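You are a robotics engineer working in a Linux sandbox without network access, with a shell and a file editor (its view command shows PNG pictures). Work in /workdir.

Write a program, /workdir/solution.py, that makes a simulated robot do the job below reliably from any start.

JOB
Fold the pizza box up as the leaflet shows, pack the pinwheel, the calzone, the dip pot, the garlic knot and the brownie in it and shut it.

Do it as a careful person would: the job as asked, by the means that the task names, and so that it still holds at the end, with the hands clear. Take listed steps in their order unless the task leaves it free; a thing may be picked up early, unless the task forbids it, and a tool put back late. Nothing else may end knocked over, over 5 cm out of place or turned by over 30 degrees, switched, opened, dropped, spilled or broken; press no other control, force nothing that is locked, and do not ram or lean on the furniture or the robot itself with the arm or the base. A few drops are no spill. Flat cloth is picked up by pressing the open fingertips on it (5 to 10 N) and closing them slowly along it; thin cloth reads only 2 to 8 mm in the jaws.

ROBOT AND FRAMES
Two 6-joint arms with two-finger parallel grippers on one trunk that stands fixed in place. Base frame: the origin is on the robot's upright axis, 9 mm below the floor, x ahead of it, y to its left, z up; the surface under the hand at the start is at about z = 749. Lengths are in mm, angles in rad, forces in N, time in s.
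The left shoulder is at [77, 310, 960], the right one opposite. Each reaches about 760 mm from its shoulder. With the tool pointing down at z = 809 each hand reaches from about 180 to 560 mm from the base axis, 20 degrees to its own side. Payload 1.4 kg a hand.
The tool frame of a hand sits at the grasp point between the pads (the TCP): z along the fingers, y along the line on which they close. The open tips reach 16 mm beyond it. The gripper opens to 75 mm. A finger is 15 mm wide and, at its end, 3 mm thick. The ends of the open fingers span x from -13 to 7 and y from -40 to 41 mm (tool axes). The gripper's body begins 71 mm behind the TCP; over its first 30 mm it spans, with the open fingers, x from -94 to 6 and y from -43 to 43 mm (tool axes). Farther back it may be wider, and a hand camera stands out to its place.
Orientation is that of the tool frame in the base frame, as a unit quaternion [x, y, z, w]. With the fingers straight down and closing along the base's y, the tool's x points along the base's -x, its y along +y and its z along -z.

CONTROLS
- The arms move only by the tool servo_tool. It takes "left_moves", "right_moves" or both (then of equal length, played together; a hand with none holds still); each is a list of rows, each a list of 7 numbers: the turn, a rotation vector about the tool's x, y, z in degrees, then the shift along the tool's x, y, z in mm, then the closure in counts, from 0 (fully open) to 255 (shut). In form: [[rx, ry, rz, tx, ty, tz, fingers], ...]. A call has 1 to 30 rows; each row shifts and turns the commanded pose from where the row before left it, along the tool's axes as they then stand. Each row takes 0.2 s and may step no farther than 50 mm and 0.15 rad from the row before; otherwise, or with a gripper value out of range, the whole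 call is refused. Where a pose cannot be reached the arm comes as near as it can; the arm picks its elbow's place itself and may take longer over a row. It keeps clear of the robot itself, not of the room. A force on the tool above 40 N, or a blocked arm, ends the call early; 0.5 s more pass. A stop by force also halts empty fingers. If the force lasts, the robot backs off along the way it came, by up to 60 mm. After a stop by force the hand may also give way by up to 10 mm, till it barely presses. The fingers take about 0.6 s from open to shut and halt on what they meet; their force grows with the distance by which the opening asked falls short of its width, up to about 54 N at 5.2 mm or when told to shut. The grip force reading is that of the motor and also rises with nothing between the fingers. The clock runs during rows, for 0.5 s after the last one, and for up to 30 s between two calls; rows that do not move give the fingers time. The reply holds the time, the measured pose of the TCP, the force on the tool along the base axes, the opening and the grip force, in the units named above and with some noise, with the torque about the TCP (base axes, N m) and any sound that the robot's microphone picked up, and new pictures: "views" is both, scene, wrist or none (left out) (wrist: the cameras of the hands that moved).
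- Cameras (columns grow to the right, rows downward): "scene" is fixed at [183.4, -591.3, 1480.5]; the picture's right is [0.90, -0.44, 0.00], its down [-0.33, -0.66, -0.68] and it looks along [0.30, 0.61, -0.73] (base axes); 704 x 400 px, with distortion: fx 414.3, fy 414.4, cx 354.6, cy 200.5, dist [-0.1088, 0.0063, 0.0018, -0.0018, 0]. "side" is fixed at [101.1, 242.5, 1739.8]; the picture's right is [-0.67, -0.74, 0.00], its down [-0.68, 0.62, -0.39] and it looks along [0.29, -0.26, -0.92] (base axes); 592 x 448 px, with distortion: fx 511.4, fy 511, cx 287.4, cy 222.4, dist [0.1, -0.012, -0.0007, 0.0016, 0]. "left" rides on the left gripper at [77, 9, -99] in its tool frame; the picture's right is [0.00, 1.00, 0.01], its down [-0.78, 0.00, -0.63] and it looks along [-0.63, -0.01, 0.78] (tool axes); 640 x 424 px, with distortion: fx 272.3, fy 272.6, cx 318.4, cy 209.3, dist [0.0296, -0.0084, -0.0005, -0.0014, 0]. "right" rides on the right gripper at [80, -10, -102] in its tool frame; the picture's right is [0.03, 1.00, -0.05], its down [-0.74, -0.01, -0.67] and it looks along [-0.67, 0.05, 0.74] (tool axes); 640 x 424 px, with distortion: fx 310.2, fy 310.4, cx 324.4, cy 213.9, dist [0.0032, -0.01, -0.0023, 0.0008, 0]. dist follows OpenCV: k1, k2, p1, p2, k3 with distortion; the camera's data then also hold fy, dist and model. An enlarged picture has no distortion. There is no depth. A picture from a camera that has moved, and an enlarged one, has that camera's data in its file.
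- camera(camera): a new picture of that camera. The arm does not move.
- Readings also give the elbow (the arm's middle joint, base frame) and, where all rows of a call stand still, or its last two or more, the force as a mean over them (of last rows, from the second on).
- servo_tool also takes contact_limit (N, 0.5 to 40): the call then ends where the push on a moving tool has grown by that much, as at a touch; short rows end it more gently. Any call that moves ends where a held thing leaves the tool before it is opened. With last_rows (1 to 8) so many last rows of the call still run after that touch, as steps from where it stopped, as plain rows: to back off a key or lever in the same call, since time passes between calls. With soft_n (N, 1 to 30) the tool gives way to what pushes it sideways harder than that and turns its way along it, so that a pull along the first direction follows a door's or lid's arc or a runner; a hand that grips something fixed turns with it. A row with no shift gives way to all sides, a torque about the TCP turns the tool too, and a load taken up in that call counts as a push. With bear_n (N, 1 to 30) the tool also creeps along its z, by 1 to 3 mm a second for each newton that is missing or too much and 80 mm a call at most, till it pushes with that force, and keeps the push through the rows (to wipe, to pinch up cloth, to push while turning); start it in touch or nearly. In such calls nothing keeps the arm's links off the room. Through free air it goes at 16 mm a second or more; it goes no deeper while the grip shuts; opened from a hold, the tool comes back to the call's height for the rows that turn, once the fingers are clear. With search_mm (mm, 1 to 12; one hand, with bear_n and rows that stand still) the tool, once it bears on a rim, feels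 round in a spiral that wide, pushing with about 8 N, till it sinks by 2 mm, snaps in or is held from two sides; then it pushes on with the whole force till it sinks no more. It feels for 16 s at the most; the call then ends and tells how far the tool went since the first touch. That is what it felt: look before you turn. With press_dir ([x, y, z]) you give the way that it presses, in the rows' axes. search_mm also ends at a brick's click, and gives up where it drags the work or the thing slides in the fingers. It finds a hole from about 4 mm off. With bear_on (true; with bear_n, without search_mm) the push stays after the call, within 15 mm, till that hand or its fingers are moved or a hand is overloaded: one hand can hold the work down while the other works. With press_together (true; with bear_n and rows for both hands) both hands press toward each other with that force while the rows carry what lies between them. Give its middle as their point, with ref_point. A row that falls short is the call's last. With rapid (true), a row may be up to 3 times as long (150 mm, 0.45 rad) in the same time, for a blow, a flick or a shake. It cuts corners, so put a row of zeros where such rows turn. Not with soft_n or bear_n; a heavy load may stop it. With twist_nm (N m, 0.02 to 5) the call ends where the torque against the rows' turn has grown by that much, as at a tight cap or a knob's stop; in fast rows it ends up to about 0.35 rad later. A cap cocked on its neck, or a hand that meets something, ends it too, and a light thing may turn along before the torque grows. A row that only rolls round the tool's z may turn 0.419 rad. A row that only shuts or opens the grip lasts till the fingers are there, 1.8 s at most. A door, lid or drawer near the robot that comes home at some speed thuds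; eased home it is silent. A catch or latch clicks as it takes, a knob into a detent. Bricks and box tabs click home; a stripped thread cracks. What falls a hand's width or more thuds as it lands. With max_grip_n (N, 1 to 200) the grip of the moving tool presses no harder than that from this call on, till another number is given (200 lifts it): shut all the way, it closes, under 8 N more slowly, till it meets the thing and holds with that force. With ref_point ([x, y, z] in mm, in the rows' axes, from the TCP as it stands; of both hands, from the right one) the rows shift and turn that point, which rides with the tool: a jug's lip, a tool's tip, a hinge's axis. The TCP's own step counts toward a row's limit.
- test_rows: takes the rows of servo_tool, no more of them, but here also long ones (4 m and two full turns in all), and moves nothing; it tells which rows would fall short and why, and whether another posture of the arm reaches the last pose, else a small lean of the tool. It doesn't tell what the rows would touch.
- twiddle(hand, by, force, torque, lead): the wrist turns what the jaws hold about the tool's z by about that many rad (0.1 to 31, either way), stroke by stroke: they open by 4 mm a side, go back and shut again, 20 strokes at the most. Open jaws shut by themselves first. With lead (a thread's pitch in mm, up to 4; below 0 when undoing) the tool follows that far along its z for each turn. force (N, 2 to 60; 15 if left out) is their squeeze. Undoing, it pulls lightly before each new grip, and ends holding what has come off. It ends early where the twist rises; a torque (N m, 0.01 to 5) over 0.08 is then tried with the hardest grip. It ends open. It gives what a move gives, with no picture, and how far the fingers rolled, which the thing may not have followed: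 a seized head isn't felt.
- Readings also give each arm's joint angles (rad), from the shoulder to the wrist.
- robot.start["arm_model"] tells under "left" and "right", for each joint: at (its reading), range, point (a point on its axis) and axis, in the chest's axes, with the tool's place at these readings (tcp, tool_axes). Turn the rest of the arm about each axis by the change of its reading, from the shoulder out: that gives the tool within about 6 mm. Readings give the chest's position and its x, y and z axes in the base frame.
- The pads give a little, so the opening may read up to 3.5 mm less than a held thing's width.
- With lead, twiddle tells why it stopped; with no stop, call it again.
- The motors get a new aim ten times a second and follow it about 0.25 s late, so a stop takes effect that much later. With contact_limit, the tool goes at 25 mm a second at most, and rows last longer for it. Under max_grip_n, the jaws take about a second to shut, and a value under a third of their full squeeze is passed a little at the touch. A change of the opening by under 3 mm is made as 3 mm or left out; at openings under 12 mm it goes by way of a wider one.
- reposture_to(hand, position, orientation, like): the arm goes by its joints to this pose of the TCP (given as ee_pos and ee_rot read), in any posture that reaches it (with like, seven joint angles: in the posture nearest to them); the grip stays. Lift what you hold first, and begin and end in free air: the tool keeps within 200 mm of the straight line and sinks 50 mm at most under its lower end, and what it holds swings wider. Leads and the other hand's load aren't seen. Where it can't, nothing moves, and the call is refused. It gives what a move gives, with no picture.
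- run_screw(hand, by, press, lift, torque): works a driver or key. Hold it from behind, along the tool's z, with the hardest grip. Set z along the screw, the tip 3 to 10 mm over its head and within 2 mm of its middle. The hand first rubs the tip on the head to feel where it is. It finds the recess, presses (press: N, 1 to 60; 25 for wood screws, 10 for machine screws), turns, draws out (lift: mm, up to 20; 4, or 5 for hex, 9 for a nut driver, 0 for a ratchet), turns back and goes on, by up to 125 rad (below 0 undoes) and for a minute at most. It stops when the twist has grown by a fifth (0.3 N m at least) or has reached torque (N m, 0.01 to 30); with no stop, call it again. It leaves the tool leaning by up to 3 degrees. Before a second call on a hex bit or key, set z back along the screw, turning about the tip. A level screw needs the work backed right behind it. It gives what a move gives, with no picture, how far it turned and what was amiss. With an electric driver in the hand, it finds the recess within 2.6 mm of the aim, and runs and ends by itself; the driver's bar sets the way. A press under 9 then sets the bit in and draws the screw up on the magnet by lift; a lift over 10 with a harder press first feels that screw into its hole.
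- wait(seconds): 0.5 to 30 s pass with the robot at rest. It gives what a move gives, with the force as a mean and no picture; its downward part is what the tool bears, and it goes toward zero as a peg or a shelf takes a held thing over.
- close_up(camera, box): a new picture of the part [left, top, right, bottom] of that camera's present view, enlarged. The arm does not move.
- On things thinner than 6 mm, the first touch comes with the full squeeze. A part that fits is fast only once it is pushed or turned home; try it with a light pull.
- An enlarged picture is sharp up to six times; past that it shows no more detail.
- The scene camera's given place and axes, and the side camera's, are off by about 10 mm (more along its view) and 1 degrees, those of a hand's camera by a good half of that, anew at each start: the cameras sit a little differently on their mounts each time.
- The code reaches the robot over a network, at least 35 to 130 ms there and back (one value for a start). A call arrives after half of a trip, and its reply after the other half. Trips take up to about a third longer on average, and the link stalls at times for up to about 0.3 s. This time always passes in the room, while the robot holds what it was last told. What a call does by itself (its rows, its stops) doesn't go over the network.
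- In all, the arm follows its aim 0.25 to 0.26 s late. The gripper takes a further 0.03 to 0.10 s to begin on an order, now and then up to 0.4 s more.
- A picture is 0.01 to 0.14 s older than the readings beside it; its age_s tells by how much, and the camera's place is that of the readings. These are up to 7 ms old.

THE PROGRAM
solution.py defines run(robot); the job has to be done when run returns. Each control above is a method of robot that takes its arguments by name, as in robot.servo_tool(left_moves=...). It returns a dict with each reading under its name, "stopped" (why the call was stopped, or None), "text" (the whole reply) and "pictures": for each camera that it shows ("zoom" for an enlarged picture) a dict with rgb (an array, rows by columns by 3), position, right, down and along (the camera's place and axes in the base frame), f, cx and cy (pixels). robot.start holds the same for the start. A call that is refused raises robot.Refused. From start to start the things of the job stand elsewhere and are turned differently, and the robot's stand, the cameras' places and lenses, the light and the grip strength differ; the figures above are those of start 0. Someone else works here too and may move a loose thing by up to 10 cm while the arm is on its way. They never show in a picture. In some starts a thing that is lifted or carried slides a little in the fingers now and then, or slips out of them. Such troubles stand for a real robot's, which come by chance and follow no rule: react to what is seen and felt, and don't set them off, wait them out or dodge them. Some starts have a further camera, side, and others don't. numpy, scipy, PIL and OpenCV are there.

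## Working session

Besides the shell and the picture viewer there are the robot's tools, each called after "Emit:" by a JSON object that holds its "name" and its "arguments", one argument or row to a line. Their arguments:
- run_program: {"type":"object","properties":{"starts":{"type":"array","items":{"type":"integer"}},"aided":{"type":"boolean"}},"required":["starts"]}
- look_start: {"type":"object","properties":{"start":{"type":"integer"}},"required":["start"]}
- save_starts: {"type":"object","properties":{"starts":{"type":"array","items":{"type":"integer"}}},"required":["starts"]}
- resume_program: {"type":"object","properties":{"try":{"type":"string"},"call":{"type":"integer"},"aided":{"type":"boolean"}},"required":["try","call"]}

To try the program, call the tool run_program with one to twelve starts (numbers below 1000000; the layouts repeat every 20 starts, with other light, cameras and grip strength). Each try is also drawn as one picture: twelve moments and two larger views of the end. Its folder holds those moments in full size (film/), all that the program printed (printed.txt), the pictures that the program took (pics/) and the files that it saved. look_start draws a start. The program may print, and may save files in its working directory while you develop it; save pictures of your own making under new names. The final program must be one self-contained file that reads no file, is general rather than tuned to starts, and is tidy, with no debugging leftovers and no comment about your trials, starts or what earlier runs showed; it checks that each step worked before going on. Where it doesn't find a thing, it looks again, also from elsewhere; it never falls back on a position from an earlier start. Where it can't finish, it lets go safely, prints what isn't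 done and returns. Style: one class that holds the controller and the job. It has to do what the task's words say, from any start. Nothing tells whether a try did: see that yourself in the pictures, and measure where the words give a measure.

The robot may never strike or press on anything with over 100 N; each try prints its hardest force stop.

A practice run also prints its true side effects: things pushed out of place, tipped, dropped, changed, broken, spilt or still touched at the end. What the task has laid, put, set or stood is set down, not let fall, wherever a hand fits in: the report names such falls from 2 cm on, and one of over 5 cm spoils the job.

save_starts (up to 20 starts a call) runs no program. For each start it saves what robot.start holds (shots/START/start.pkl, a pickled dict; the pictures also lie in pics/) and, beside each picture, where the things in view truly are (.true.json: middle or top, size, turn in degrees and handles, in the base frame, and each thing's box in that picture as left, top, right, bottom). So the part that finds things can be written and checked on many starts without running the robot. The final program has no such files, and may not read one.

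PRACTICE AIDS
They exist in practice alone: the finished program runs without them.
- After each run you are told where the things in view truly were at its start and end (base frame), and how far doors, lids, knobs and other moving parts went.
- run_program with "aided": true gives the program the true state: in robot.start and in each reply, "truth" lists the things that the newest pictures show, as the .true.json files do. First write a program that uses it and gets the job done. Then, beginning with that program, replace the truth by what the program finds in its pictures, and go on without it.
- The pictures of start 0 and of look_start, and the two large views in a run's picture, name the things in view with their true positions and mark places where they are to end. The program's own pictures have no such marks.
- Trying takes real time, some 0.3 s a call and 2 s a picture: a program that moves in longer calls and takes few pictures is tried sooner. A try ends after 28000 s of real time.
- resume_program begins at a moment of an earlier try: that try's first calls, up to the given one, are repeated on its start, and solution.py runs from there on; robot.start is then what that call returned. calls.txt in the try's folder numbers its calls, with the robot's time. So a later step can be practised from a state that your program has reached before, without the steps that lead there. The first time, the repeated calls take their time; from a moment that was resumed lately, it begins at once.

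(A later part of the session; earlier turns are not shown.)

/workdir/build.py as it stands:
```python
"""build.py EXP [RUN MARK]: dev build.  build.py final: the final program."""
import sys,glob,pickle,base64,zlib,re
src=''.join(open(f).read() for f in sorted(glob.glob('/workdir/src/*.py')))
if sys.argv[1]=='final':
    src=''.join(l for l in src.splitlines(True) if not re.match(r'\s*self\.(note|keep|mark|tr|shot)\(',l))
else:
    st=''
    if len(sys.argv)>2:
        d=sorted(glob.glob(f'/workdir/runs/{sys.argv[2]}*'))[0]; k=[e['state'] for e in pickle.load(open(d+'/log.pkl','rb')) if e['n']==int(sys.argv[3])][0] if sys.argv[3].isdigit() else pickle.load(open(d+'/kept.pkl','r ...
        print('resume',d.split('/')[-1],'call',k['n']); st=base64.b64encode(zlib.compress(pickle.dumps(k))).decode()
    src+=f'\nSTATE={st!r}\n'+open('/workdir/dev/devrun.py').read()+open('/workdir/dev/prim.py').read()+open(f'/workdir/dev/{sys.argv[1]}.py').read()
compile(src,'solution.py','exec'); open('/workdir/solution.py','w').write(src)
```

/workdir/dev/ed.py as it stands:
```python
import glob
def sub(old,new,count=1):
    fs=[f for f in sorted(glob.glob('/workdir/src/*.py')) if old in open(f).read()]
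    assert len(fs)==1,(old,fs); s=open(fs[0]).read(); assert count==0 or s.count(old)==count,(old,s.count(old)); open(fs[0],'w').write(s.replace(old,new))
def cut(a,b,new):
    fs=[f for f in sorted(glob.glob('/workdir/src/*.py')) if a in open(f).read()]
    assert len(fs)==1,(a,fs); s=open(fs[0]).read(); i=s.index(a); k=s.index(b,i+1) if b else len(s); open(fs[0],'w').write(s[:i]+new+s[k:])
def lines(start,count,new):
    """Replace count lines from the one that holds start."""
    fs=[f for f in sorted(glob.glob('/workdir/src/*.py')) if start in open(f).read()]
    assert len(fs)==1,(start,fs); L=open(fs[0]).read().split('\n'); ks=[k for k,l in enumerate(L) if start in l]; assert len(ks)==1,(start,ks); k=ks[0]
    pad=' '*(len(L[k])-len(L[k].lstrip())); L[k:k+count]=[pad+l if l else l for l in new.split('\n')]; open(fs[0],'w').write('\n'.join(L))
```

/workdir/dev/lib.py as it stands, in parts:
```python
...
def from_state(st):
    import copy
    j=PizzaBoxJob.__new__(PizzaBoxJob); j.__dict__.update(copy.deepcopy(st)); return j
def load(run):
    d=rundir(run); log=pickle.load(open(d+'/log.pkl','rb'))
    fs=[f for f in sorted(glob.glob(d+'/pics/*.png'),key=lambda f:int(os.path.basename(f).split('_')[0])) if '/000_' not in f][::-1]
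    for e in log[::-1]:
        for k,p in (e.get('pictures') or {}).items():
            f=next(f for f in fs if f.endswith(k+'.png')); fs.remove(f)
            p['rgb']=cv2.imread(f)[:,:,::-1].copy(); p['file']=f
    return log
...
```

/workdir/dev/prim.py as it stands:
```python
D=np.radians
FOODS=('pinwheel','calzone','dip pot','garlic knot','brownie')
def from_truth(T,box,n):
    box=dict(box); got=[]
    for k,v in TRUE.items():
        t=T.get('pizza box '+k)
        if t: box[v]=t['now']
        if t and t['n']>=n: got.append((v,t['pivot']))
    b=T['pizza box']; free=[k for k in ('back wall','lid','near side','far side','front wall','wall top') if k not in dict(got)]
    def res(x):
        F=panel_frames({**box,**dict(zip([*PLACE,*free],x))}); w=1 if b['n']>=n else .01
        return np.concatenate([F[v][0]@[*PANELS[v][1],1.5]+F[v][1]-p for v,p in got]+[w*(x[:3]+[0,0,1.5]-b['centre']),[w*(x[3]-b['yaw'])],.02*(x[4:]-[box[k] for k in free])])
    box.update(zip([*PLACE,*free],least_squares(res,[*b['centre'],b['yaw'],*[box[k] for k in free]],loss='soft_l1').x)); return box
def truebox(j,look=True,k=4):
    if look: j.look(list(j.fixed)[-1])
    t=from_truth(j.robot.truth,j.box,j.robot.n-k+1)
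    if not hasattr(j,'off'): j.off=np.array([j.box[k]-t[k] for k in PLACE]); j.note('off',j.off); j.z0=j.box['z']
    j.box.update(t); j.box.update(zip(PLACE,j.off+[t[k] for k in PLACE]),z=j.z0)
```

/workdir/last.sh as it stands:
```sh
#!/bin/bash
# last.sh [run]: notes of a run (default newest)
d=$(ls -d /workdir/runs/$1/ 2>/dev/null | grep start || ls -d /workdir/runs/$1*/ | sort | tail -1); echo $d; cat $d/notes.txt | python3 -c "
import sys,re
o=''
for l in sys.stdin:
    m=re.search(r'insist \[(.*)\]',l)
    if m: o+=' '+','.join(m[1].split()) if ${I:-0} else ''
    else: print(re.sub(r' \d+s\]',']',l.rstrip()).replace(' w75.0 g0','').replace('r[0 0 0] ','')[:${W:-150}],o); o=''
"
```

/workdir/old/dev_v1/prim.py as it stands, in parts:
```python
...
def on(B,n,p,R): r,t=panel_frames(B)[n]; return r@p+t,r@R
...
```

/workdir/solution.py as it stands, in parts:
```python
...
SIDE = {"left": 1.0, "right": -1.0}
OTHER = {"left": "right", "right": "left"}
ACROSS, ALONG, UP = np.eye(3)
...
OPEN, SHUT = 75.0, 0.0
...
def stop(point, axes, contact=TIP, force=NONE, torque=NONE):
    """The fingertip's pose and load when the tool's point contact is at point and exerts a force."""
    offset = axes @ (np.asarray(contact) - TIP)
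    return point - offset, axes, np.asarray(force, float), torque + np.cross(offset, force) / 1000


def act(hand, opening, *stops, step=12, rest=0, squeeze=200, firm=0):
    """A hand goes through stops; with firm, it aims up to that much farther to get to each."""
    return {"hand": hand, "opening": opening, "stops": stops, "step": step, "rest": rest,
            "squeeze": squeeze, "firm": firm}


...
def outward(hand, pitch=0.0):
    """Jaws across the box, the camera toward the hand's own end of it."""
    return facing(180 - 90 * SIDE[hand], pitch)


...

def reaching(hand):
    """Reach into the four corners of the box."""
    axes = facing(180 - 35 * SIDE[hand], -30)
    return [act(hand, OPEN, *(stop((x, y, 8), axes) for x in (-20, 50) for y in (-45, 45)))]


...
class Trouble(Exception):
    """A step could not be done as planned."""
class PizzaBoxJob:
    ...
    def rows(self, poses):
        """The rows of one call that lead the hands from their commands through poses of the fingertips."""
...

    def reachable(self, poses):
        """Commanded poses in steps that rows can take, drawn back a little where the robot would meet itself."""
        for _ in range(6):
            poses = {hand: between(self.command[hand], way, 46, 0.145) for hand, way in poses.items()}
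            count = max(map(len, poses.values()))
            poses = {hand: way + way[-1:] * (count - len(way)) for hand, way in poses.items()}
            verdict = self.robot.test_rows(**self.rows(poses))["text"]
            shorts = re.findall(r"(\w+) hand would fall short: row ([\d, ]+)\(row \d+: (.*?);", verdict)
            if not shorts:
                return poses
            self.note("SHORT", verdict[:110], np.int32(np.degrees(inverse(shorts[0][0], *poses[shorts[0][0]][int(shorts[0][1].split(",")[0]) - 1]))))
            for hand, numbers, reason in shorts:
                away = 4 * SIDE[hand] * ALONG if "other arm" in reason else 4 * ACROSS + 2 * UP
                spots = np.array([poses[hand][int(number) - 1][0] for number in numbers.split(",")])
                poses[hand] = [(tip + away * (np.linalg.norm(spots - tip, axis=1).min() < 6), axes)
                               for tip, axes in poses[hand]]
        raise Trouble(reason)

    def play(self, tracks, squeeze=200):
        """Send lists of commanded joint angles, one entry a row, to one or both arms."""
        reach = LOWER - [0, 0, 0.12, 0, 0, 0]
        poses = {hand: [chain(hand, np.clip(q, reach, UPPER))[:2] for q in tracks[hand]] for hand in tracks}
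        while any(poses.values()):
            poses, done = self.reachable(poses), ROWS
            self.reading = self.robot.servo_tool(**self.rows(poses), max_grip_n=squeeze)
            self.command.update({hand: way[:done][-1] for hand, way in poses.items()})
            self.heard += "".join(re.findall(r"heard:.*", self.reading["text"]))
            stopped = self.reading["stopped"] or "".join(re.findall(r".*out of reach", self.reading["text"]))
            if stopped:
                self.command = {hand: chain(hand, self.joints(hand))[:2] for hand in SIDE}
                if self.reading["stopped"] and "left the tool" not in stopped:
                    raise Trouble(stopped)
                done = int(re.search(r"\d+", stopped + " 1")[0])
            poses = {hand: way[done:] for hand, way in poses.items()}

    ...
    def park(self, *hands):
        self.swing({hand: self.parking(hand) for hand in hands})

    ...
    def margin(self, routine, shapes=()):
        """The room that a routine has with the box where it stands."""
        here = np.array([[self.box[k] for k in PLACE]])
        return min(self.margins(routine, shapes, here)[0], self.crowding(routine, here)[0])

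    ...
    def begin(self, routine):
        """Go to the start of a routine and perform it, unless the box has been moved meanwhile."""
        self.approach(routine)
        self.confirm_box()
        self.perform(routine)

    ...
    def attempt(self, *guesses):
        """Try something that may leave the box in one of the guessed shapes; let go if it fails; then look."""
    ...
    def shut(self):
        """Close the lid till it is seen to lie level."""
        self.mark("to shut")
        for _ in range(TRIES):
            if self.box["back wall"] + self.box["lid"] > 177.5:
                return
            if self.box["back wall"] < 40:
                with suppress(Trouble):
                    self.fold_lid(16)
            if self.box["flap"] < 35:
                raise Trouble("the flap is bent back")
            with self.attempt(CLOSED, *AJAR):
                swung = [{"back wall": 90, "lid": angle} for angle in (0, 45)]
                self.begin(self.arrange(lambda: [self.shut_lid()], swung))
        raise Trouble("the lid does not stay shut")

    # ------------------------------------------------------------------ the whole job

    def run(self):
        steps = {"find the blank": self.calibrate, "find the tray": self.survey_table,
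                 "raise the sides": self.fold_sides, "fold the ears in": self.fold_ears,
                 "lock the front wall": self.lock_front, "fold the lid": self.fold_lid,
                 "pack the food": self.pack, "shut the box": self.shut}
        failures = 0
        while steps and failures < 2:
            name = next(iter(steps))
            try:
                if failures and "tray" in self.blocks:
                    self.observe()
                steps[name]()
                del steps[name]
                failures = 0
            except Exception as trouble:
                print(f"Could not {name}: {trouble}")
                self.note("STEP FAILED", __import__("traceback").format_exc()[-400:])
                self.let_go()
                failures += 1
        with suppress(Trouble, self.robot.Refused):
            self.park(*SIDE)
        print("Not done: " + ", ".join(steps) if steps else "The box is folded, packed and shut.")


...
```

View /workdir/runs/075_start72/film.png

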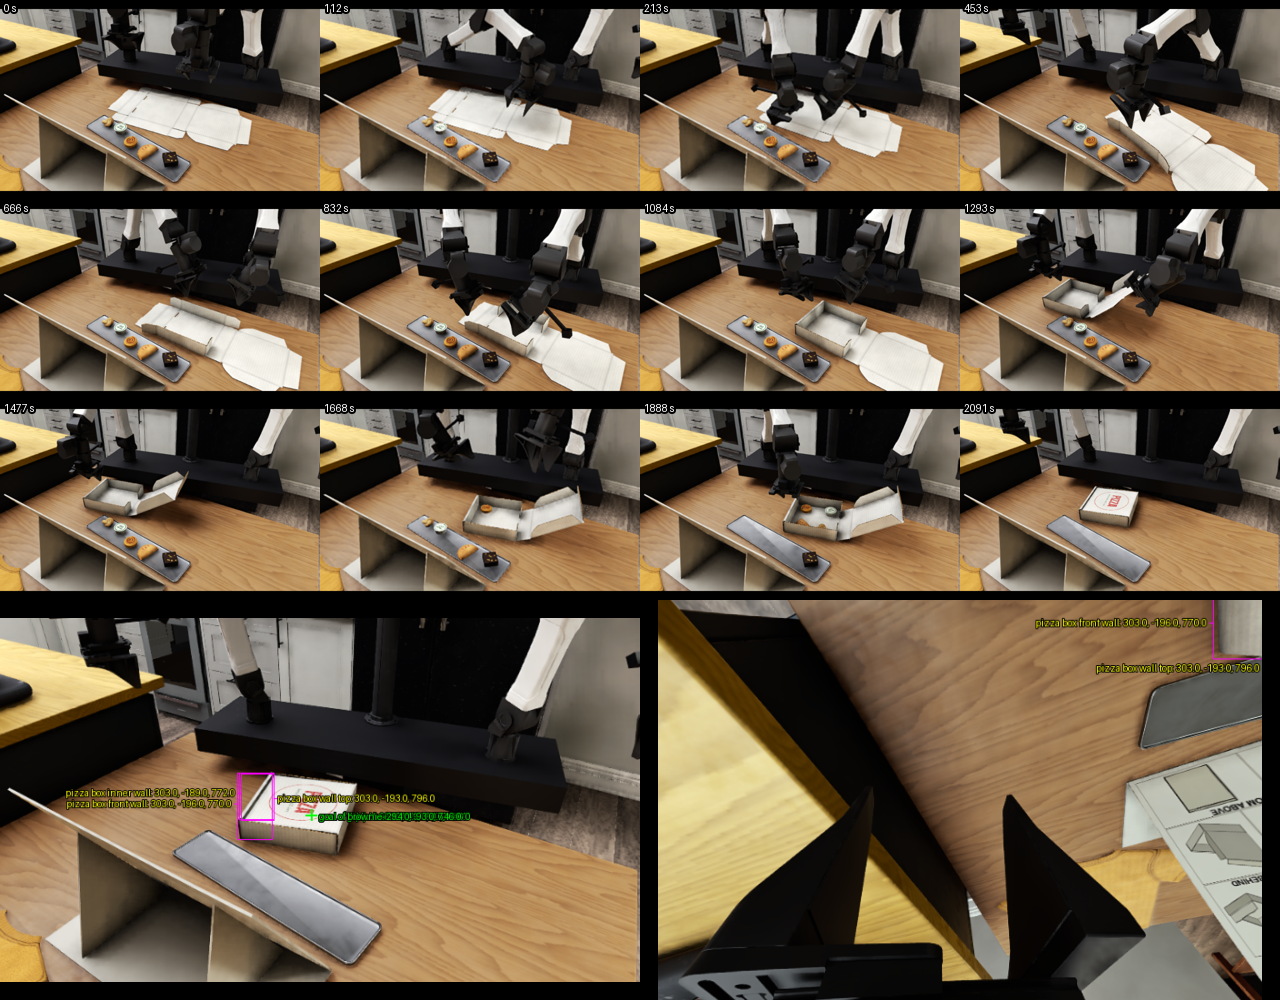

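```bash
cd /workdir && W=120 ./last.sh 075_start49 | awk '/MARK front up/{p=1} /first back wall/{p=0} p' | grep -v "fits\|confirm" | cut -c1-95 | head -48; grep "food\|MARK fetch\|tray" runs/075_start72/notes.txt | grep -v "food 2$" | cut -c1-100; grep -c MISSING runs/075*/notes.txt | cut -c15- | paste -s; grep -h -o "WRONG [^ ]*" runs/075*/notes.txt | cut -c7- | paste -s -d' '; grep -h unclear runs/075*/notes.txt | sed 's/.*unclear//' | sort | uniq -c
```

```text
[748] MARK front up 
[748] margins [25, 12.2] 
[757] L [-97 32 27] e[0 2 -1] w56.1 g0 | 
[759] L w2.0 g52 | ns=90 
[761] L [-95 32 28] e[2 2 0] w2.0 g52 | 
[763] R [4 -143 87] e[4 1 3] r[1 -1 0] w74.8 g0 | nfe=89 ffe=89 front=87 wt=4 iw=3 
[779] R [1 -114 27] e[1 8 5] r[2 0 1] w75.1 g0 | fs=90 front=90 wt=98 iw=48 
[781] R [3 -105 18] e[3 7 4] r[2 0 0] w75.1 g0 | wt=97 iw=46 
[789] R [4 -90 8] e[4 6 -1] r[4 -3 0] w34.3 g2 | iw=56 
[791] R w8.8 g52 | wt=70 iw=110 Y=-11 
[793] R [7 -97 8] e[7 1 -1] r[1 -1 1] w8.8 g52 | wt=74 iw=107 X=380 Y=-8 YAW=-7 
[795] R [13 -93 13] e[13 5 4] r[4 0 2] w9.9 g52 | wt=75 iw=105 bw=1 X=384 Y=-5 YAW=-5 
[797] R [18 -91 18] e[18 7 9] r[5 0 3] w11.6 g52 | wt=79 iw=101 bw=3 X=386 Y=-3 TILT=3 
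[807] R [-2 -96 11] e[-2 0 2] w34.7 g0 | iw=100 bw=0 X=382 Y=-6 TILT=0 
[809] R w8.5 g51 | 
[811] R [-3 -96 10] e[-3 2 1] r[2 2 2] w8.8 g53 | wt=80 
[813] R [2 -92 14] e[2 6 5] r[4 2 2] w9.9 g52 | wt=82 X=385 Y=-4 
[815] R [6 -90 19] e[6 8 10] r[6 2 3] w11.2 g52 | wt=83 iw=97 bw=2 X=388 Y=-2 YAW=-3 TILT=2 
[817] R [8 -89 22] e[8 9 13] r[7 3 3] w13.9 g52 | wt=85 iw=95 Y=0 
[827] R [-3 -97 9] e[-3 -1 0] w34.3 g0 | wt=84 bw=0 X=382 Y=-5 YAW=-6 TILT=0 
[829] R w8.8 g52 | 
[831] R [-4 -95 9] e[-4 3 0] r[2 1 1] w8.8 g52 | 
[833] R [0 -92 13] e[0 6 4] r[5 2 2] w9.5 g52 | wt=86 bw=1 X=386 Y=-3 YAW=-4 
[835] R [5 -88 19] e[5 10 10] r[6 2 3] w10.5 g52 | wt=87 iw=94 bw=3 X=389 Y=0 TILT=3 
[837] R [8 -88 23] e[8 10 14] r[7 3 4] w13.3 g52 | wt=88 iw=92 YAW=-2 
[841] R [4 -96 89] e[4 2 0] r[1 -1 0] w40.1 g0 | wt=87 bw=0 X=383 Y=-4 YAW=-6 TILT=0 
[843] L [-95 29 30] e[2 -1 2] w2.0 g53 | X=379 Y=-12 YAW=-8 TILT=2 
[845] L [-94 28 101] e[3 -2 -2] w40.1 g0 | TILT=0 
[854] seen [ 0.9 -0.1 -0.2] | 
[854] MARK front up 
[854] margins [25, 12.1] 
[863] L [-96 33 27] e[1 3 -1] r[0 0 -1] w56.1 g0 | 
[865] L w2.0 g52 | 
[867] L [-95 33 28] e[2 3 0] r[0 -1 0] w2.0 g52 | 
[869] R [-5 -108 52] e[-5 0 1] r[0 1 0] w40.1 g0 | 
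[887] R [-5 -94 12] e[-5 -2 -3] r[-1 1 0] w40.1 g0 | 
[895] R [-2 -97 8] e[-2 -1 -1] w34.0 g0 | 
[897] R w8.5 g51 | iw=94 
[899] R [0 -96 8] e[0 2 -1] r[2 1 1] w8.8 g53 | X=382 Y=-10 YAW=-6 
[901] R [4 -93 12] e[4 5 3] r[5 1 2] w9.5 g52 | wt=88 iw=92 X=385 Y=-8 
[903] R [9 -89 19] e[9 9 10] r[7 2 3] w10.2 g52 | wt=90 iw=91 bw=3 X=388 Y=-5 YAW=-4 TILT=3 
[913] R [-5 -98 8] e[-5 -2 -1] w34.3 g0 | wt=88 bw=0 X=383 Y=-9 YAW=-6 TILT=0 
[915] R w8.5 g52 | iw=92 
[917] R [-6 -95 9] e[-6 3 0] r[2 1 1] w8.8 g51 | 
[919] R [-1 -92 12] e[-1 6 3] r[5 2 2] w9.5 g52 | wt=90 iw=91 X=386 Y=-6 YAW=-4 
[921] R [4 -89 18] e[4 9 9] r[6 2 3] w10.5 g52 | wt=91 iw=90 bw=3 X=389 Y=-4 TILT=3 
[923] R [7 -88 21] e[7 10 12] r[7 3 3] w13.6 g51 | wt=92 iw=88 X=391 Y=-2 YAW=-2 
[933] R [-1 -95 12] e[-1 1 3] w33.7 g0 | wt=89 iw=90 bw=0 X=384 Y=-7 YAW=-6 TILT=0 
[97 135s] tray [507.8 -77.2 746.5] -18.0 [ 48.5 216.   30. ] leaflet 41.0
[97 135s]   food 3
[1489 1560s]   food 6
[1489 1560s] MARK fetch pinwheel
[1523 1612s]   food 2 bro[3, 3]
[1587 1674s]   food 6
[1587 1674s] MARK fetch calzone
[1651 1740s]   food 6
[1651 1740s] MARK fetch dip pot
[1711 1798s]   food 6
[1711 1798s] MARK fetch garlic knot
[1775 1874s]   food 6
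[1775 1874s] MARK fetch brownie
[1869 1980s]   food 6
40/notes.txt:0	45/notes.txt:0	47/notes.txt:0	48/notes.txt:0	49/notes.txt:0	51/notes.txt:0	54/notes.txt:0	55/notes.txt:0	56/notes.txt:0	58/notes.txt:0	72/notes.txt:0	73/notes.txt:0
nfe=-7(0) nfe=-11(-18) wt=16(-0) wt=12(1) wt=15(1) front=39(46) wt=16(1) flap=3(-8) lid=16(9) flap=33(44) lid=17(9) flap=34(44) lid=17(9) flap=72(86) nfe=0(-13) wt=8(1) flap=4(-9) fw=7(0) flap=4(-9) flap=2(-9) flap=-2(-9) flap=-2(-9) flap=-2(-9) flap=74(86) fs=24(87) ffe=-1(-10) fbe=-2(-10) flap=2(-6) front=6(0) wt=-11(-0) wt=81(90) iw=98(90) wt=81(89) iw=98(90) wt=81(88) iw=98(91) wt=81(88) iw=98(91) flap=68(86) fw=2(44) flap=70(86) ffe=-2(-13) nfe=-4(-10) wt=-7(-0) nfe=94(88) nfe=94(88) wt=81(70) iw=98(109) flap=-4(-10) flap=-4(-10) lid=16(8) lid=19(8) lid=3(-6) flap=70(88) wt=-7(-0) wt=8(1) nbe=70(90) nw=96(90) flap=76(86) flap=27(44) nw=100(90) flap=70(88) wt=81(70) iw=98(108) flap=74(87)
      2  [base]
      1  [far wing]
      1  [flap]
     11  [front wall]
      2  [near front ear]
      2  [near wing]
```

```bash
cd /workdir && cp -r src old/src_075 && cat > /tmp/e.py <<'E'
exec(open('/workdir/dev/ed.py').read())
sub('''def reaching(hand):''','''def levelling(hand):
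    """Press on the top of the front wall with the open fingertips."""
    def tips(z, load=0.0):
        return stop((0, -95, z), outward(hand), force=-load * UP)

    return [act(hand, OPEN, tips(120), tips(68), step=15),
            act(hand, OPEN, *map(tips, (63, 60, 59, 58)), *(tips(54, load) for load in (2, 6, 10, 10)), firm=10),
            act(hand, OPEN, tips(55, 4), tips(55), tips(120), step=15)]


def reaching(hand):''')
sub('''        raise Trouble("the lid does not stay shut")
''','''        raise Trouble("the lid does not stay shut")

    def level_front(self):
        """Press the top of the front wall level, for gripping the wall skews it; see that the lid is still shut."""
        hand = max(SIDE, key=lambda hand: min(self.margin(levelling(hand)), 10) - SIDE[hand])
        with self.attempt():
            self.park(OTHER[hand])
            self.begin(levelling(hand))
        self.shut()
''')
sub('''"pack the food": self.pack, "shut the box": self.shut}''','''"pack the food": self.pack, "shut the box": self.shut, "level the front wall": self.level_front}''')
sub('''            verdict = self.robot.test_rows(**self.rows(poses))["text"]
''','''            verdict = self.listen(self.robot.test_rows(**self.rows(poses)))["text"]
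''')
sub('''            self.reading = self.robot.servo_tool(**self.rows(poses), max_grip_n=squeeze)
''','''            self.reading = self.listen(self.robot.servo_tool(**self.rows(poses), max_grip_n=squeeze))
''')
sub('''            self.heard += "".join(re.findall(r"heard:.*", self.reading["text"]))
''','')
sub('''    def reachable(self, poses):''','''    def listen(self, reply):
        """Note the sounds that a reply tells of, and hand it on."""
        self.heard += "".join(re.findall(r"heard:.*", reply["text"]))
        return reply

    def reachable(self, poses):''')
E
python3 /tmp/e.py; cat > /tmp/a.py <<'E'
exec(open('/workdir/dev/lib.py').read())
for d in sorted(glob.glob('/workdir/runs/075*')):
    j=from_state([e['state'] for e in pickle.load(open(d+'/log.pkl','rb')) if e['state']][-1]); print(d[-2:],[int(j.margin(levelling(h))) for h in SIDE],round(j.box['back wall']+j.box['lid'],1),end=' | ')
E
python3 /tmp/a.py; python3 build.py final; python3 dev/lint.py; grep -n "note\b\|__import__\|self.mark\|self.keep" solution.py
```

```text
40 [-35, 73] 34.8 | 45 [-34, 84] 33.1 | 47 [-34, 70] 32.5 | 48 [-34, 93] 34.8 | 49 [-33, 86] 32.3 | 51 [-33, 61] 32.4 | 54 [-33, 94] 22.4 | 55 [-36, 89] 27.0 | 56 [-34, 78] 31.3 | 58 [-34, 78] 32.0 | 72 [-35, 58] 31.9 | 73 [-34, 31] 32.7 | unused globals {'_'}
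unused methods set() unknown set()
no doc ['__init__', 'run']
long []
1051:        """Look at the flat blank from many poses; note what each tells about the arm."""
```

```bash
cd /workdir && python3 build.py final && python3 dev/lint.py; wc solution.py; grep -n "level_front\|def levelling" -n src/*.py; ls runs 2>/dev/null | tail -3; ls
```

```text
unused globals {'_'}
unused methods set() unknown set()
no doc ['__init__', 'run']
long []
  2144  14947 119126 solution.py
src/b_routines.py:74:def levelling(hand):
src/g_job.py:440:    def level_front(self):
src/g_job.py:454:                 "pack the food": self.pack, "shut the box": self.shut, "level the front wall": self.level_front}
075_start58
075_start72
075_start73
build.py
dev
last.sh
mont.py
old
pics
runs
sets
shots
solution.py
src
start0
```

```bash
cd /workdir && sed -n 40,110p src/b_routines.py; sed -n 380,480p src/g_job.py
```

```text
        return stop((0, y, z), outward(hand, -35), (7, 0, 16), -load * UP)

    return [act(hand, OPEN, tips(90), tips(8), tips(3), tips(3, 3), tips(3, force / 2), tips(3, force), step=15),
            *work, act(hand, OPEN, tips(3, force / 2), tips(3), tips(10), tips(90), step=20)]


def gripping(hand, point, axes):
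    """Take hold of an upright wall from above."""
    return [act(hand, 56, stop(point + 75 * UP, axes), stop(point, axes), step=15, rest=1),
            act(hand, SHUT, rest=4)]


def releasing(hand, point, axes):
    return [act(hand, SHUT, stop(point, axes, force=3 * UP), rest=1),
            act(hand, 40, stop(point, axes), stop(point, axes), stop(point + 75 * UP, axes), step=20)]


def side_grip(wall):
    """Where and how the left hand holds the far (1) or the near (-1) side."""
    return np.array([97.0 * wall, 30, 28]), outward("left", -20)


def held(work):
    """Do work while the right hand holds the box by its front wall."""
    return [*gripping("right", FRONT_GRIP, leaning(0)),
            act("right", SHUT, stop(FRONT_GRIP, leaning(0), force=-8 * UP, torque=-0.1 * ACROSS)),
            *work, *releasing("right", FRONT_GRIP, leaning(0))]


def on_lid(wall, lid, along, outside=0.0, x=0.0):
    """A point on the lid, so far from its crease, at these angles of the back wall and the lid."""
    return [x, 101.5, 1.5] + 51.1 * arc(180 - wall) + along * arc(180 - wall - lid) + outside * arc(270 - wall - lid)


def levelling(hand):
    """Press on the top of the front wall with the open fingertips."""
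    def tips(z, load=0.0):
        return stop((0, -95, z), outward(hand), force=-load * UP)

    return [act(hand, OPEN, tips(120), tips(68), step=15),
            act(hand, OPEN, *map(tips, (63, 60, 59, 58)), *(tips(54, load) for load in (2, 6, 10, 10)), firm=10),
            act(hand, OPEN, tips(55, 4), tips(55), tips(120), step=15)]


def reaching(hand):
    """Reach into the four corners of the box."""
    axes = facing(180 - 35 * SIDE[hand], -30)
    return [act(hand, OPEN, *(stop((x, y, 8), axes) for x in (-20, 50) for y in (-45, 45)))]


def sliding(x, force=0.0):
    """Set the shut fingertips of both hands on the card."""
    return [act(hand, SHUT, *(stop((x, y, z), facing(180 - turn * SIDE[hand], -12), force=-load * UP)
                              for z, load in ((90, 0), (8, 0), (4, 0), (4, force / 2), (4, force))), step=15)
            for hand, y, turn in (("left", 190, 45), ("right", -50, 70))]
        self.move(hand, (tip + 75 * UP, turn), step=12, rest=1)
        self.food[name] = piece

    def find_food(self):
        """Look into the box and at the tray, and find every piece of food."""
        middle, axes, half = self.blocks["tray"]
        tray = middle + 9 * UP + np.array([(x, y, 0) for x in (-1, 1) for y in np.linspace(-1, 1, 7)]) * half @ axes.T
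        views = self.observe()
        for spread in (1, 1.5, 2):
            views += self.look_around(middle + spread * (tray - middle), 270 + 60 * spread)
            self.search_food(views)
            if len(self.food) == len(FOOD):
                return

    def pack(self):
        """Put the food in the box piece by piece, and see after each where all of them are."""
        tried = []
        for _ in range(3 * len(FOOD)):
            self.find_food()
            waiting = [name for name in FOOD
                       if name in self.food and not self.packed(name) and tried.count(name) < TRIES]
            if not waiting:
                break
            tried.append(waiting[0])
            try:
                self.fetch(waiting[0], tried.count(waiting[0]) < 3)
            except Trouble as trouble:
                self.note("TROUBLE", trouble)
                self.let_go()
        if not all(map(self.packed, FOOD)):
            raise Trouble("not in the box: " + ", ".join(name for name in FOOD if not self.packed(name)))

    def let_go(self):
        """Take the load off both hands, open them and lift them clear of the box."""
        for hand in SIDE:
            with suppress(Trouble, self.robot.Refused):
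                tip, axes = self.pose(hand)
                self.move(hand, (tip, axes), rest=1, squeeze=GENTLE)
                self.opening[hand] = min(OPEN, self.width(hand) + 20)
                self.move(hand, (tip, axes), (tip, axes), (tip + max(self.box["z"] + 110 - tip[2], 0) * UP, axes))
            self.settle(hand)

    # ------------------------------------------------------------------ shutting

    def shut(self):
        """Close the lid till it is seen to lie level."""
        self.mark("to shut")
        for _ in range(TRIES):
            if self.box["back wall"] + self.box["lid"] > 177.5:
                return
            if self.box["back wall"] < 40:
                with suppress(Trouble):
                    self.fold_lid(16)
            if self.box["flap"] < 35:
                raise Trouble("the flap is bent back")
            with self.attempt(CLOSED, *AJAR):
                swung = [{"back wall": 90, "lid": angle} for angle in (0, 45)]
                self.begin(self.arrange(lambda: [self.shut_lid()], swung))
        raise Trouble("the lid does not stay shut")

    def level_front(self):
        """Press the top of the front wall level, for gripping the wall skews it; see that the lid is still shut."""
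        hand = max(SIDE, key=lambda hand: min(self.margin(levelling(hand)), 10) - SIDE[hand])
        with self.attempt():
            self.park(OTHER[hand])
            self.begin(levelling(hand))
        self.shut()

    # ------------------------------------------------------------------ the whole job

    def run(self):
        steps = {"find the blank": self.calibrate, "find the tray": self.survey_table,
                 "raise the sides": self.fold_sides, "fold the ears in": self.fold_ears,
                 "lock the front wall": self.lock_front, "fold the lid": self.fold_lid,
                 "pack the food": self.pack, "shut the box": self.shut, "level the front wall": self.level_front}
        failures = 0
        while steps and failures < 2:
            name = next(iter(steps))
            try:
                if failures and "tray" in self.blocks:
                    self.observe()
                steps[name]()
                del steps[name]
                failures = 0
            except Exception as trouble:
                print(f"Could not {name}: {trouble}")
                self.note("STEP FAILED", __import__("traceback").format_exc()[-400:])
                self.let_go()
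                failures += 1
        with suppress(Trouble, self.robot.Refused):
            self.park(*SIDE)
        print("Not done: " + ", ".join(steps) if steps else "The box is folded, packed and shut.")


def run(robot):
    PizzaBoxJob(robot).run()
```

Emit:
{"name": "run_program", "arguments": {
  "starts": [60,61,62,63,64,65,66,67,68,69,70,71]
}}

```text
start 60: the program ran to its end; ended at 1728 s after 1607 calls; force stops 0; side effects: none; picture: runs/076_start60/film.png
truly, at the start (base frame, mm): pizza box middle [368.0, -115.0, 750.0], turned 14.0 degrees; pinwheel middle [584.0, 22.0, 762.0], turned -78.0 degrees; pizza box inside top [367.0, -113.0, 752.0], turned 14.0 degrees; calzone middle [562.0, 102.0, 765.0], turned -93.0 degrees; dip pot middle [540.0, 186.0, 763.0], turned 161.0 degrees; garlic knot middle [577.0, -154.0, 764.0], turned -28.0 degrees; brownie middle [578.0, -53.0, 764.0], turned 168.0 degrees; pizza box left side middle [249.0, -145.0, 750.0], turned to 0.0 degrees (shut 90.0, open 0.0); pizza box left back ear middle [218.0, -22.0, 750.0], turned to 0.0 degrees (shut 90.0, open 0.0); pizza box back wall middle [336.0, 9.0, 750.0], turned to -0.0 degrees (shut 90.0, open 0.0); pizza box lid flap middle [276.0, 240.0, 750.0], turned to 0.0 degrees (shut 90.0, open 0.0); pizza box left front ear middle [281.0, -269.0, 750.0], turned to -0.0 degrees (shut 90.0, open 0.0); pizza box front wall middle [400.0, -238.0, 750.0], turned to -0.0 degrees (shut 90.0, open 0.0); pizza box left lid wing middle [196.0, 102.0, 750.0], turned to 0.0 degrees (shut 90.0, open 0.0); pizza box wall top middle [407.0, -266.0, 750.0], turned to -0.0 degrees (shut 90.0, open 0.0); pizza box lid middle [305.0, 127.0, 750.0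], turned to 0.0 degrees (shut 90.0, open 0.0)
truly, at the end (base frame, mm): pizza box middle [377.0, -123.0, 750.0], turned 2.0 degrees; pinwheel middle [431.0, -65.0, 761.0], turned -102.0 degrees; pizza box inside top [377.0, -122.0, 752.0], turned 2.0 degrees; calzone middle [331.0, -73.0, 764.0], turned 18.0 degrees; dip pot middle [326.0, -158.0, 762.0], turned -145.0 degrees; garlic knot middle [436.0, -165.0, 763.0], turned 10.0 degrees; brownie middle [393.0, -116.0, 763.0], turned -178.0 degrees; pizza box left front ear middle [314.0, -224.0, 776.0], turned to 89.6 degrees (shut 90.0, open 0.0)
truly, parts that move: pizza box left side turns from 90 (shut) to 0 (open) degrees: 0 at the start, 0 to 147.9 on the way, 90.2 at the end; pizza box left back ear turns from 90 (shut) to 0 (open) degrees: 0 at the start, -32.8 to 155.7 on the way, 89.5 at the end; pizza box back wall turns from 90 (shut) to 0 (open) degrees: -0 at the start, -1.3 to 90.2 on the way, 87.5 at the end; pizza box lid flap turns from 90 (shut) to 0 (open) degrees: 0 at the start, -19 to 127.7 on the way, 87.2 at the end; pizza box left front ear turns from 90 (shut) to 0 (open) degrees: -0 at the start, -32.8 to 160.8 on the way, 89.6 at the end; pizza box front wall turns from 90 (shut) to 0 (open) degrees: -0 at the start, -0 to 90.5 on the way, 89.4 at the end; pizza box left lid wing turns from 90 (shut) to 0 (open) degrees: 0 at the start, -0.1 to 153.9 on the way, 89.3 at the end; pizza box wall top turns from 90 (shut) to 0 (open) degrees: -0 at the start, -0 to 98.4 on the way, 90 at the end
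The box is folded, packed and shut.

start 61: the program ran to its end; ended at 1710 s after 1613 calls; force stops 0; side effects: none; picture: runs/076_start61/film.png
truly, at the start (base frame, mm): pizza box middle [339.0, -169.0, 741.0], turned 5.0 degrees; pinwheel middle [559.0, -52.0, 753.0], turned 37.0 degrees; pizza box inside top [338.0, -168.0, 742.0], turned 5.0 degrees; calzone middle [573.0, 32.0, 755.0], turned -120.0 degrees; dip pot middle [563.0, 113.0, 754.0], turned 114.0 degrees; garlic knot middle [559.0, -190.0, 754.0], turned 51.0 degrees; brownie middle [584.0, -114.0, 753.0], turned -158.0 degrees; pizza box front wall middle [349.0, -296.0, 741.0], turned to -0.0 degrees (shut 90.0, open 0.0); pizza box wall top middle [351.0, -325.0, 741.0], turned to -0.0 degrees (shut 90.0, open 0.0); pizza box left front ear middle [227.0, -306.0, 741.0], turned to -0.0 degrees (shut 90.0, open 0.0); pizza box left side middle [217.0, -179.0, 741.0], turned to 0.0 degrees (shut 90.0, open 0.0); pizza box inner wall middle [354.0, -353.0, 741.0], turned to 0.0 degrees (shut 90.0, open 0.0); pizza box right front ear middle [471.0, -286.0, 741.0], turned to -0.0 degrees (shut 90.0, open 0.0); pizza box right side middle [460.0, -159.0, 741.0], turned to 0.0 degrees (shut 90.0, open 0.0); pizza box back wall middle [328.0, -42.0, 741.0], turned to -0.0 degrees (shut 90.0, open 0.0); pizza box left back ear middle [207.0, -53.0, 741.0], turned to 0.0 degrees (shut 90.0, open 0.0)
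truly, at the end (base frame, mm): pizza box middle [375.0, -101.0, 741.0], turned 11.0 degrees; pinwheel middle [418.0, -39.0, 752.0], turned -5.0 degrees; pizza box inside top [374.0, -99.0, 742.0], turned 11.0 degrees; calzone middle [333.0, -156.0, 755.0], turned 168.0 degrees; dip pot middle [315.0, -53.0, 753.0], turned 80.0 degrees; garlic knot middle [432.0, -143.0, 753.0], turned -108.0 degrees; brownie middle [363.0, -104.0, 753.0], turned -78.0 degrees
truly, parts that move: pizza box front wall turns from 90 (shut) to 0 (open) degrees: -0 at the start, -0.2 to 90.5 on the way, 89.5 at the end; pizza box wall top turns from 90 (shut) to 0 (open) degrees: -0 at the start, -0.1 to 98.5 on the way, 89.9 at the end; pizza box left front ear turns from 90 (shut) to 0 (open) degrees: -0 at the start, -68.6 to 162.4 on the way, 89.6 at the end; pizza box left side turns from 90 (shut) to 0 (open) degrees: 0 at the start, 0 to 157.6 on the way, 90.4 at the end; pizza box inner wall turns from 90 (shut) to 0 (open) degrees: 0 at the start, 0 to 106.3 on the way, 90.3 at the end; pizza box right front ear turns from 90 (shut) to 0 (open) degrees: -0 at the start, -33.8 to 160.8 on the way, 89.6 at the end; pizza box right side turns from 90 (shut) to 0 (open) degrees: 0 at the start, 0 to 148.1 on the way, 89.4 at the end; pizza box back wall turns from 90 (shut) to 0 (open) degrees: -0 at the start, -1.6 to 90.4 on the way, 87.6 at the end
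The box is folded, packed and shut.

start 62: the program ran to its end; ended at 1776 s after 1641 calls; force stops 1, the hardest at 40 N; side effects: none; picture: runs/076_start62/film.png
truly, at the start (base frame, mm): pizza box middle [340.0, 48.0, 750.0], turned 16.0 degrees; pinwheel middle [560.0, 58.0, 761.0], turned -17.0 degrees; pizza box inside top [340.0, 49.0, 751.0], turned 16.0 degrees; calzone middle [542.0, 135.0, 764.0], turned -107.0 degrees; dip pot middle [534.0, 264.0, 763.0], turned 129.0 degrees; garlic knot middle [565.0, -23.0, 765.0], turned 177.0 degrees; brownie middle [568.0, -94.0, 763.0], turned 126.0 degrees; pizza box back wall middle [306.0, 170.0, 750.0], turned to -0.0 degrees (shut 90.0, open 0.0); pizza box left back ear middle [189.0, 137.0, 750.0], turned to 0.0 degrees (shut 90.0, open 0.0); pizza box lid middle [273.0, 288.0, 750.0], turned to 0.0 degrees (shut 90.0, open 0.0); pizza box right back ear middle [424.0, 203.0, 750.0], turned to 0.0 degrees (shut 90.0, open 0.0); pizza box left lid wing middle [164.0, 261.0, 750.0], turned to 0.0 degrees (shut 90.0, open 0.0); pizza box right lid wing middle [380.0, 321.0, 750.0], turned to 0.0 degrees (shut 90.0, open 0.0); pizza box left side middle [223.0, 15.0, 750.0], turned to 0.0 degrees (shut 90.0, open 0.0); pizza box right side middle [458.0, 80.0, 750.0], turned to 0.0 degrees (shut 90.0, open 0.0); pizza box lid flap middle [242.0, 401.0, 750.0], turned to 0.0 degrees (shut 90.0, open 0.0)
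truly, at the end (base frame, mm): pizza box middle [379.0, -137.0, 750.0], turned 1.0 degrees; pinwheel middle [430.0, -87.0, 760.0], turned 87.0 degrees; pizza box inside top [379.0, -135.0, 751.0], turned 1.0 degrees; calzone middle [332.0, -81.0, 763.0], turned 19.0 degrees; dip pot middle [325.0, -172.0, 762.0], turned -152.0 degrees; garlic knot middle [435.0, -182.0, 764.0], turned 99.0 degrees; brownie middle [377.0, -139.0, 762.0], turned 135.0 degrees; pizza box left front ear middle [313.0, -236.0, 775.0], turned to 89.6 degrees (shut 90.0, open 0.0); pizza box wall top middle [380.0, -235.0, 801.0], turned to 87.1 degrees (shut 90.0, open 0.0); pizza box front wall middle [380.0, -239.0, 775.0], turned to 89.4 degrees (shut 90.0, open 0.0); pizza box inner wall middle [380.0, -232.0, 776.0], turned to 92.1 degrees (shut 90.0, open 0.0); pizza box lid flap middle [380.0, -227.0, 776.0], turned to 86.2 degrees (shut 90.0, open 0.0); pizza box right front ear middle [447.0, -235.0, 775.0], turned to 89.6 degrees (shut 90.0, open 0.0); pizza box left side middle [283.0, -138.0, 775.0], turned to 90.0 degrees (shut 90.0, open 0.0)
truly, parts that move: pizza box back wall turns from 90 (shut) to 0 (open) degrees: -0 at the start, -1.8 to 90.5 on the way, 87.6 at the end; pizza box left back ear turns from 90 (shut) to 0 (open) degrees: 0 at the start, -44 to 152.6 on the way, 89.5 at the end; pizza box lid turns from 90 (shut) to 0 (open) degrees: 0 at the start, -2.2 to 93.5 on the way, 93.5 at the end; pizza box right back ear turns from 90 (shut) to 0 (open) degrees: 0 at the start, -50.5 to 155.7 on the way, 89.5 at the end; pizza box left lid wing turns from 90 (shut) to 0 (open) degrees: 0 at the start, 0 to 154.1 on the way, 89.4 at the end; pizza box right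 lid wing turns from 90 (shut) to 0 (open) degrees: 0 at the start, -0.6 to 154.4 on the way, 89.4 at the end; pizza box left side turns from 90 (shut) to 0 (open) degrees: 0 at the start, 0 to 150.8 on the way, 90 at the end; pizza box right side turns from 90 (shut) to 0 (open) degrees: 0 at the start, 0 to 152.2 on the way, 90 at the end
The box is folded, packed and shut.

start 63: the program ran to its end; ended at 4229 s after 3310 calls; force stops 0; side effects: none; picture: runs/076_start63/film.png
truly, at the start (base frame, mm): pizza box middle [312.0, -59.0, 732.0], turned 7.0 degrees; pinwheel middle [555.0, -39.0, 744.0], turned 19.0 degrees; pizza box inside top [312.0, -58.0, 734.0], turned 7.0 degrees; calzone middle [555.0, 29.0, 746.0], turned 27.0 degrees; dip pot middle [585.0, 98.0, 745.0], turned -81.0 degrees; garlic knot middle [532.0, -184.0, 747.0], turned 153.0 degrees; brownie middle [556.0, -121.0, 745.0], turned 123.0 degrees; pizza box back wall middle [296.0, 67.0, 732.0], turned to -0.0 degrees (shut 90.0, open 0.0); pizza box right back ear middle [417.0, 82.0, 732.0], turned to 0.0 degrees (shut 90.0, open 0.0); pizza box lid middle [280.0, 188.0, 732.0], turned to 0.0 degrees (shut 90.0, open 0.0); pizza box right lid wing middle [391.0, 206.0, 732.0], turned to 0.0 degrees (shut 90.0, open 0.0); pizza box left back ear middle [175.0, 50.0, 732.0], turned to 0.0 degrees (shut 90.0, open 0.0); pizza box front wall middle [329.0, -186.0, 732.0], turned to -0.0 degrees (shut 90.0, open 0.0); pizza box right side middle [434.0, -44.0, 732.0], turned to 0.0 degrees (shut 90.0, open 0.0); pizza box wall top middle [333.0, -214.0, 732.0], turned to -0.0 degrees (shut 90.0, open 0.0); pizza box left lid wing middle [168.0, 177.0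, 732.0], turned to 0.0 degrees (shut 90.0, open 0.0)
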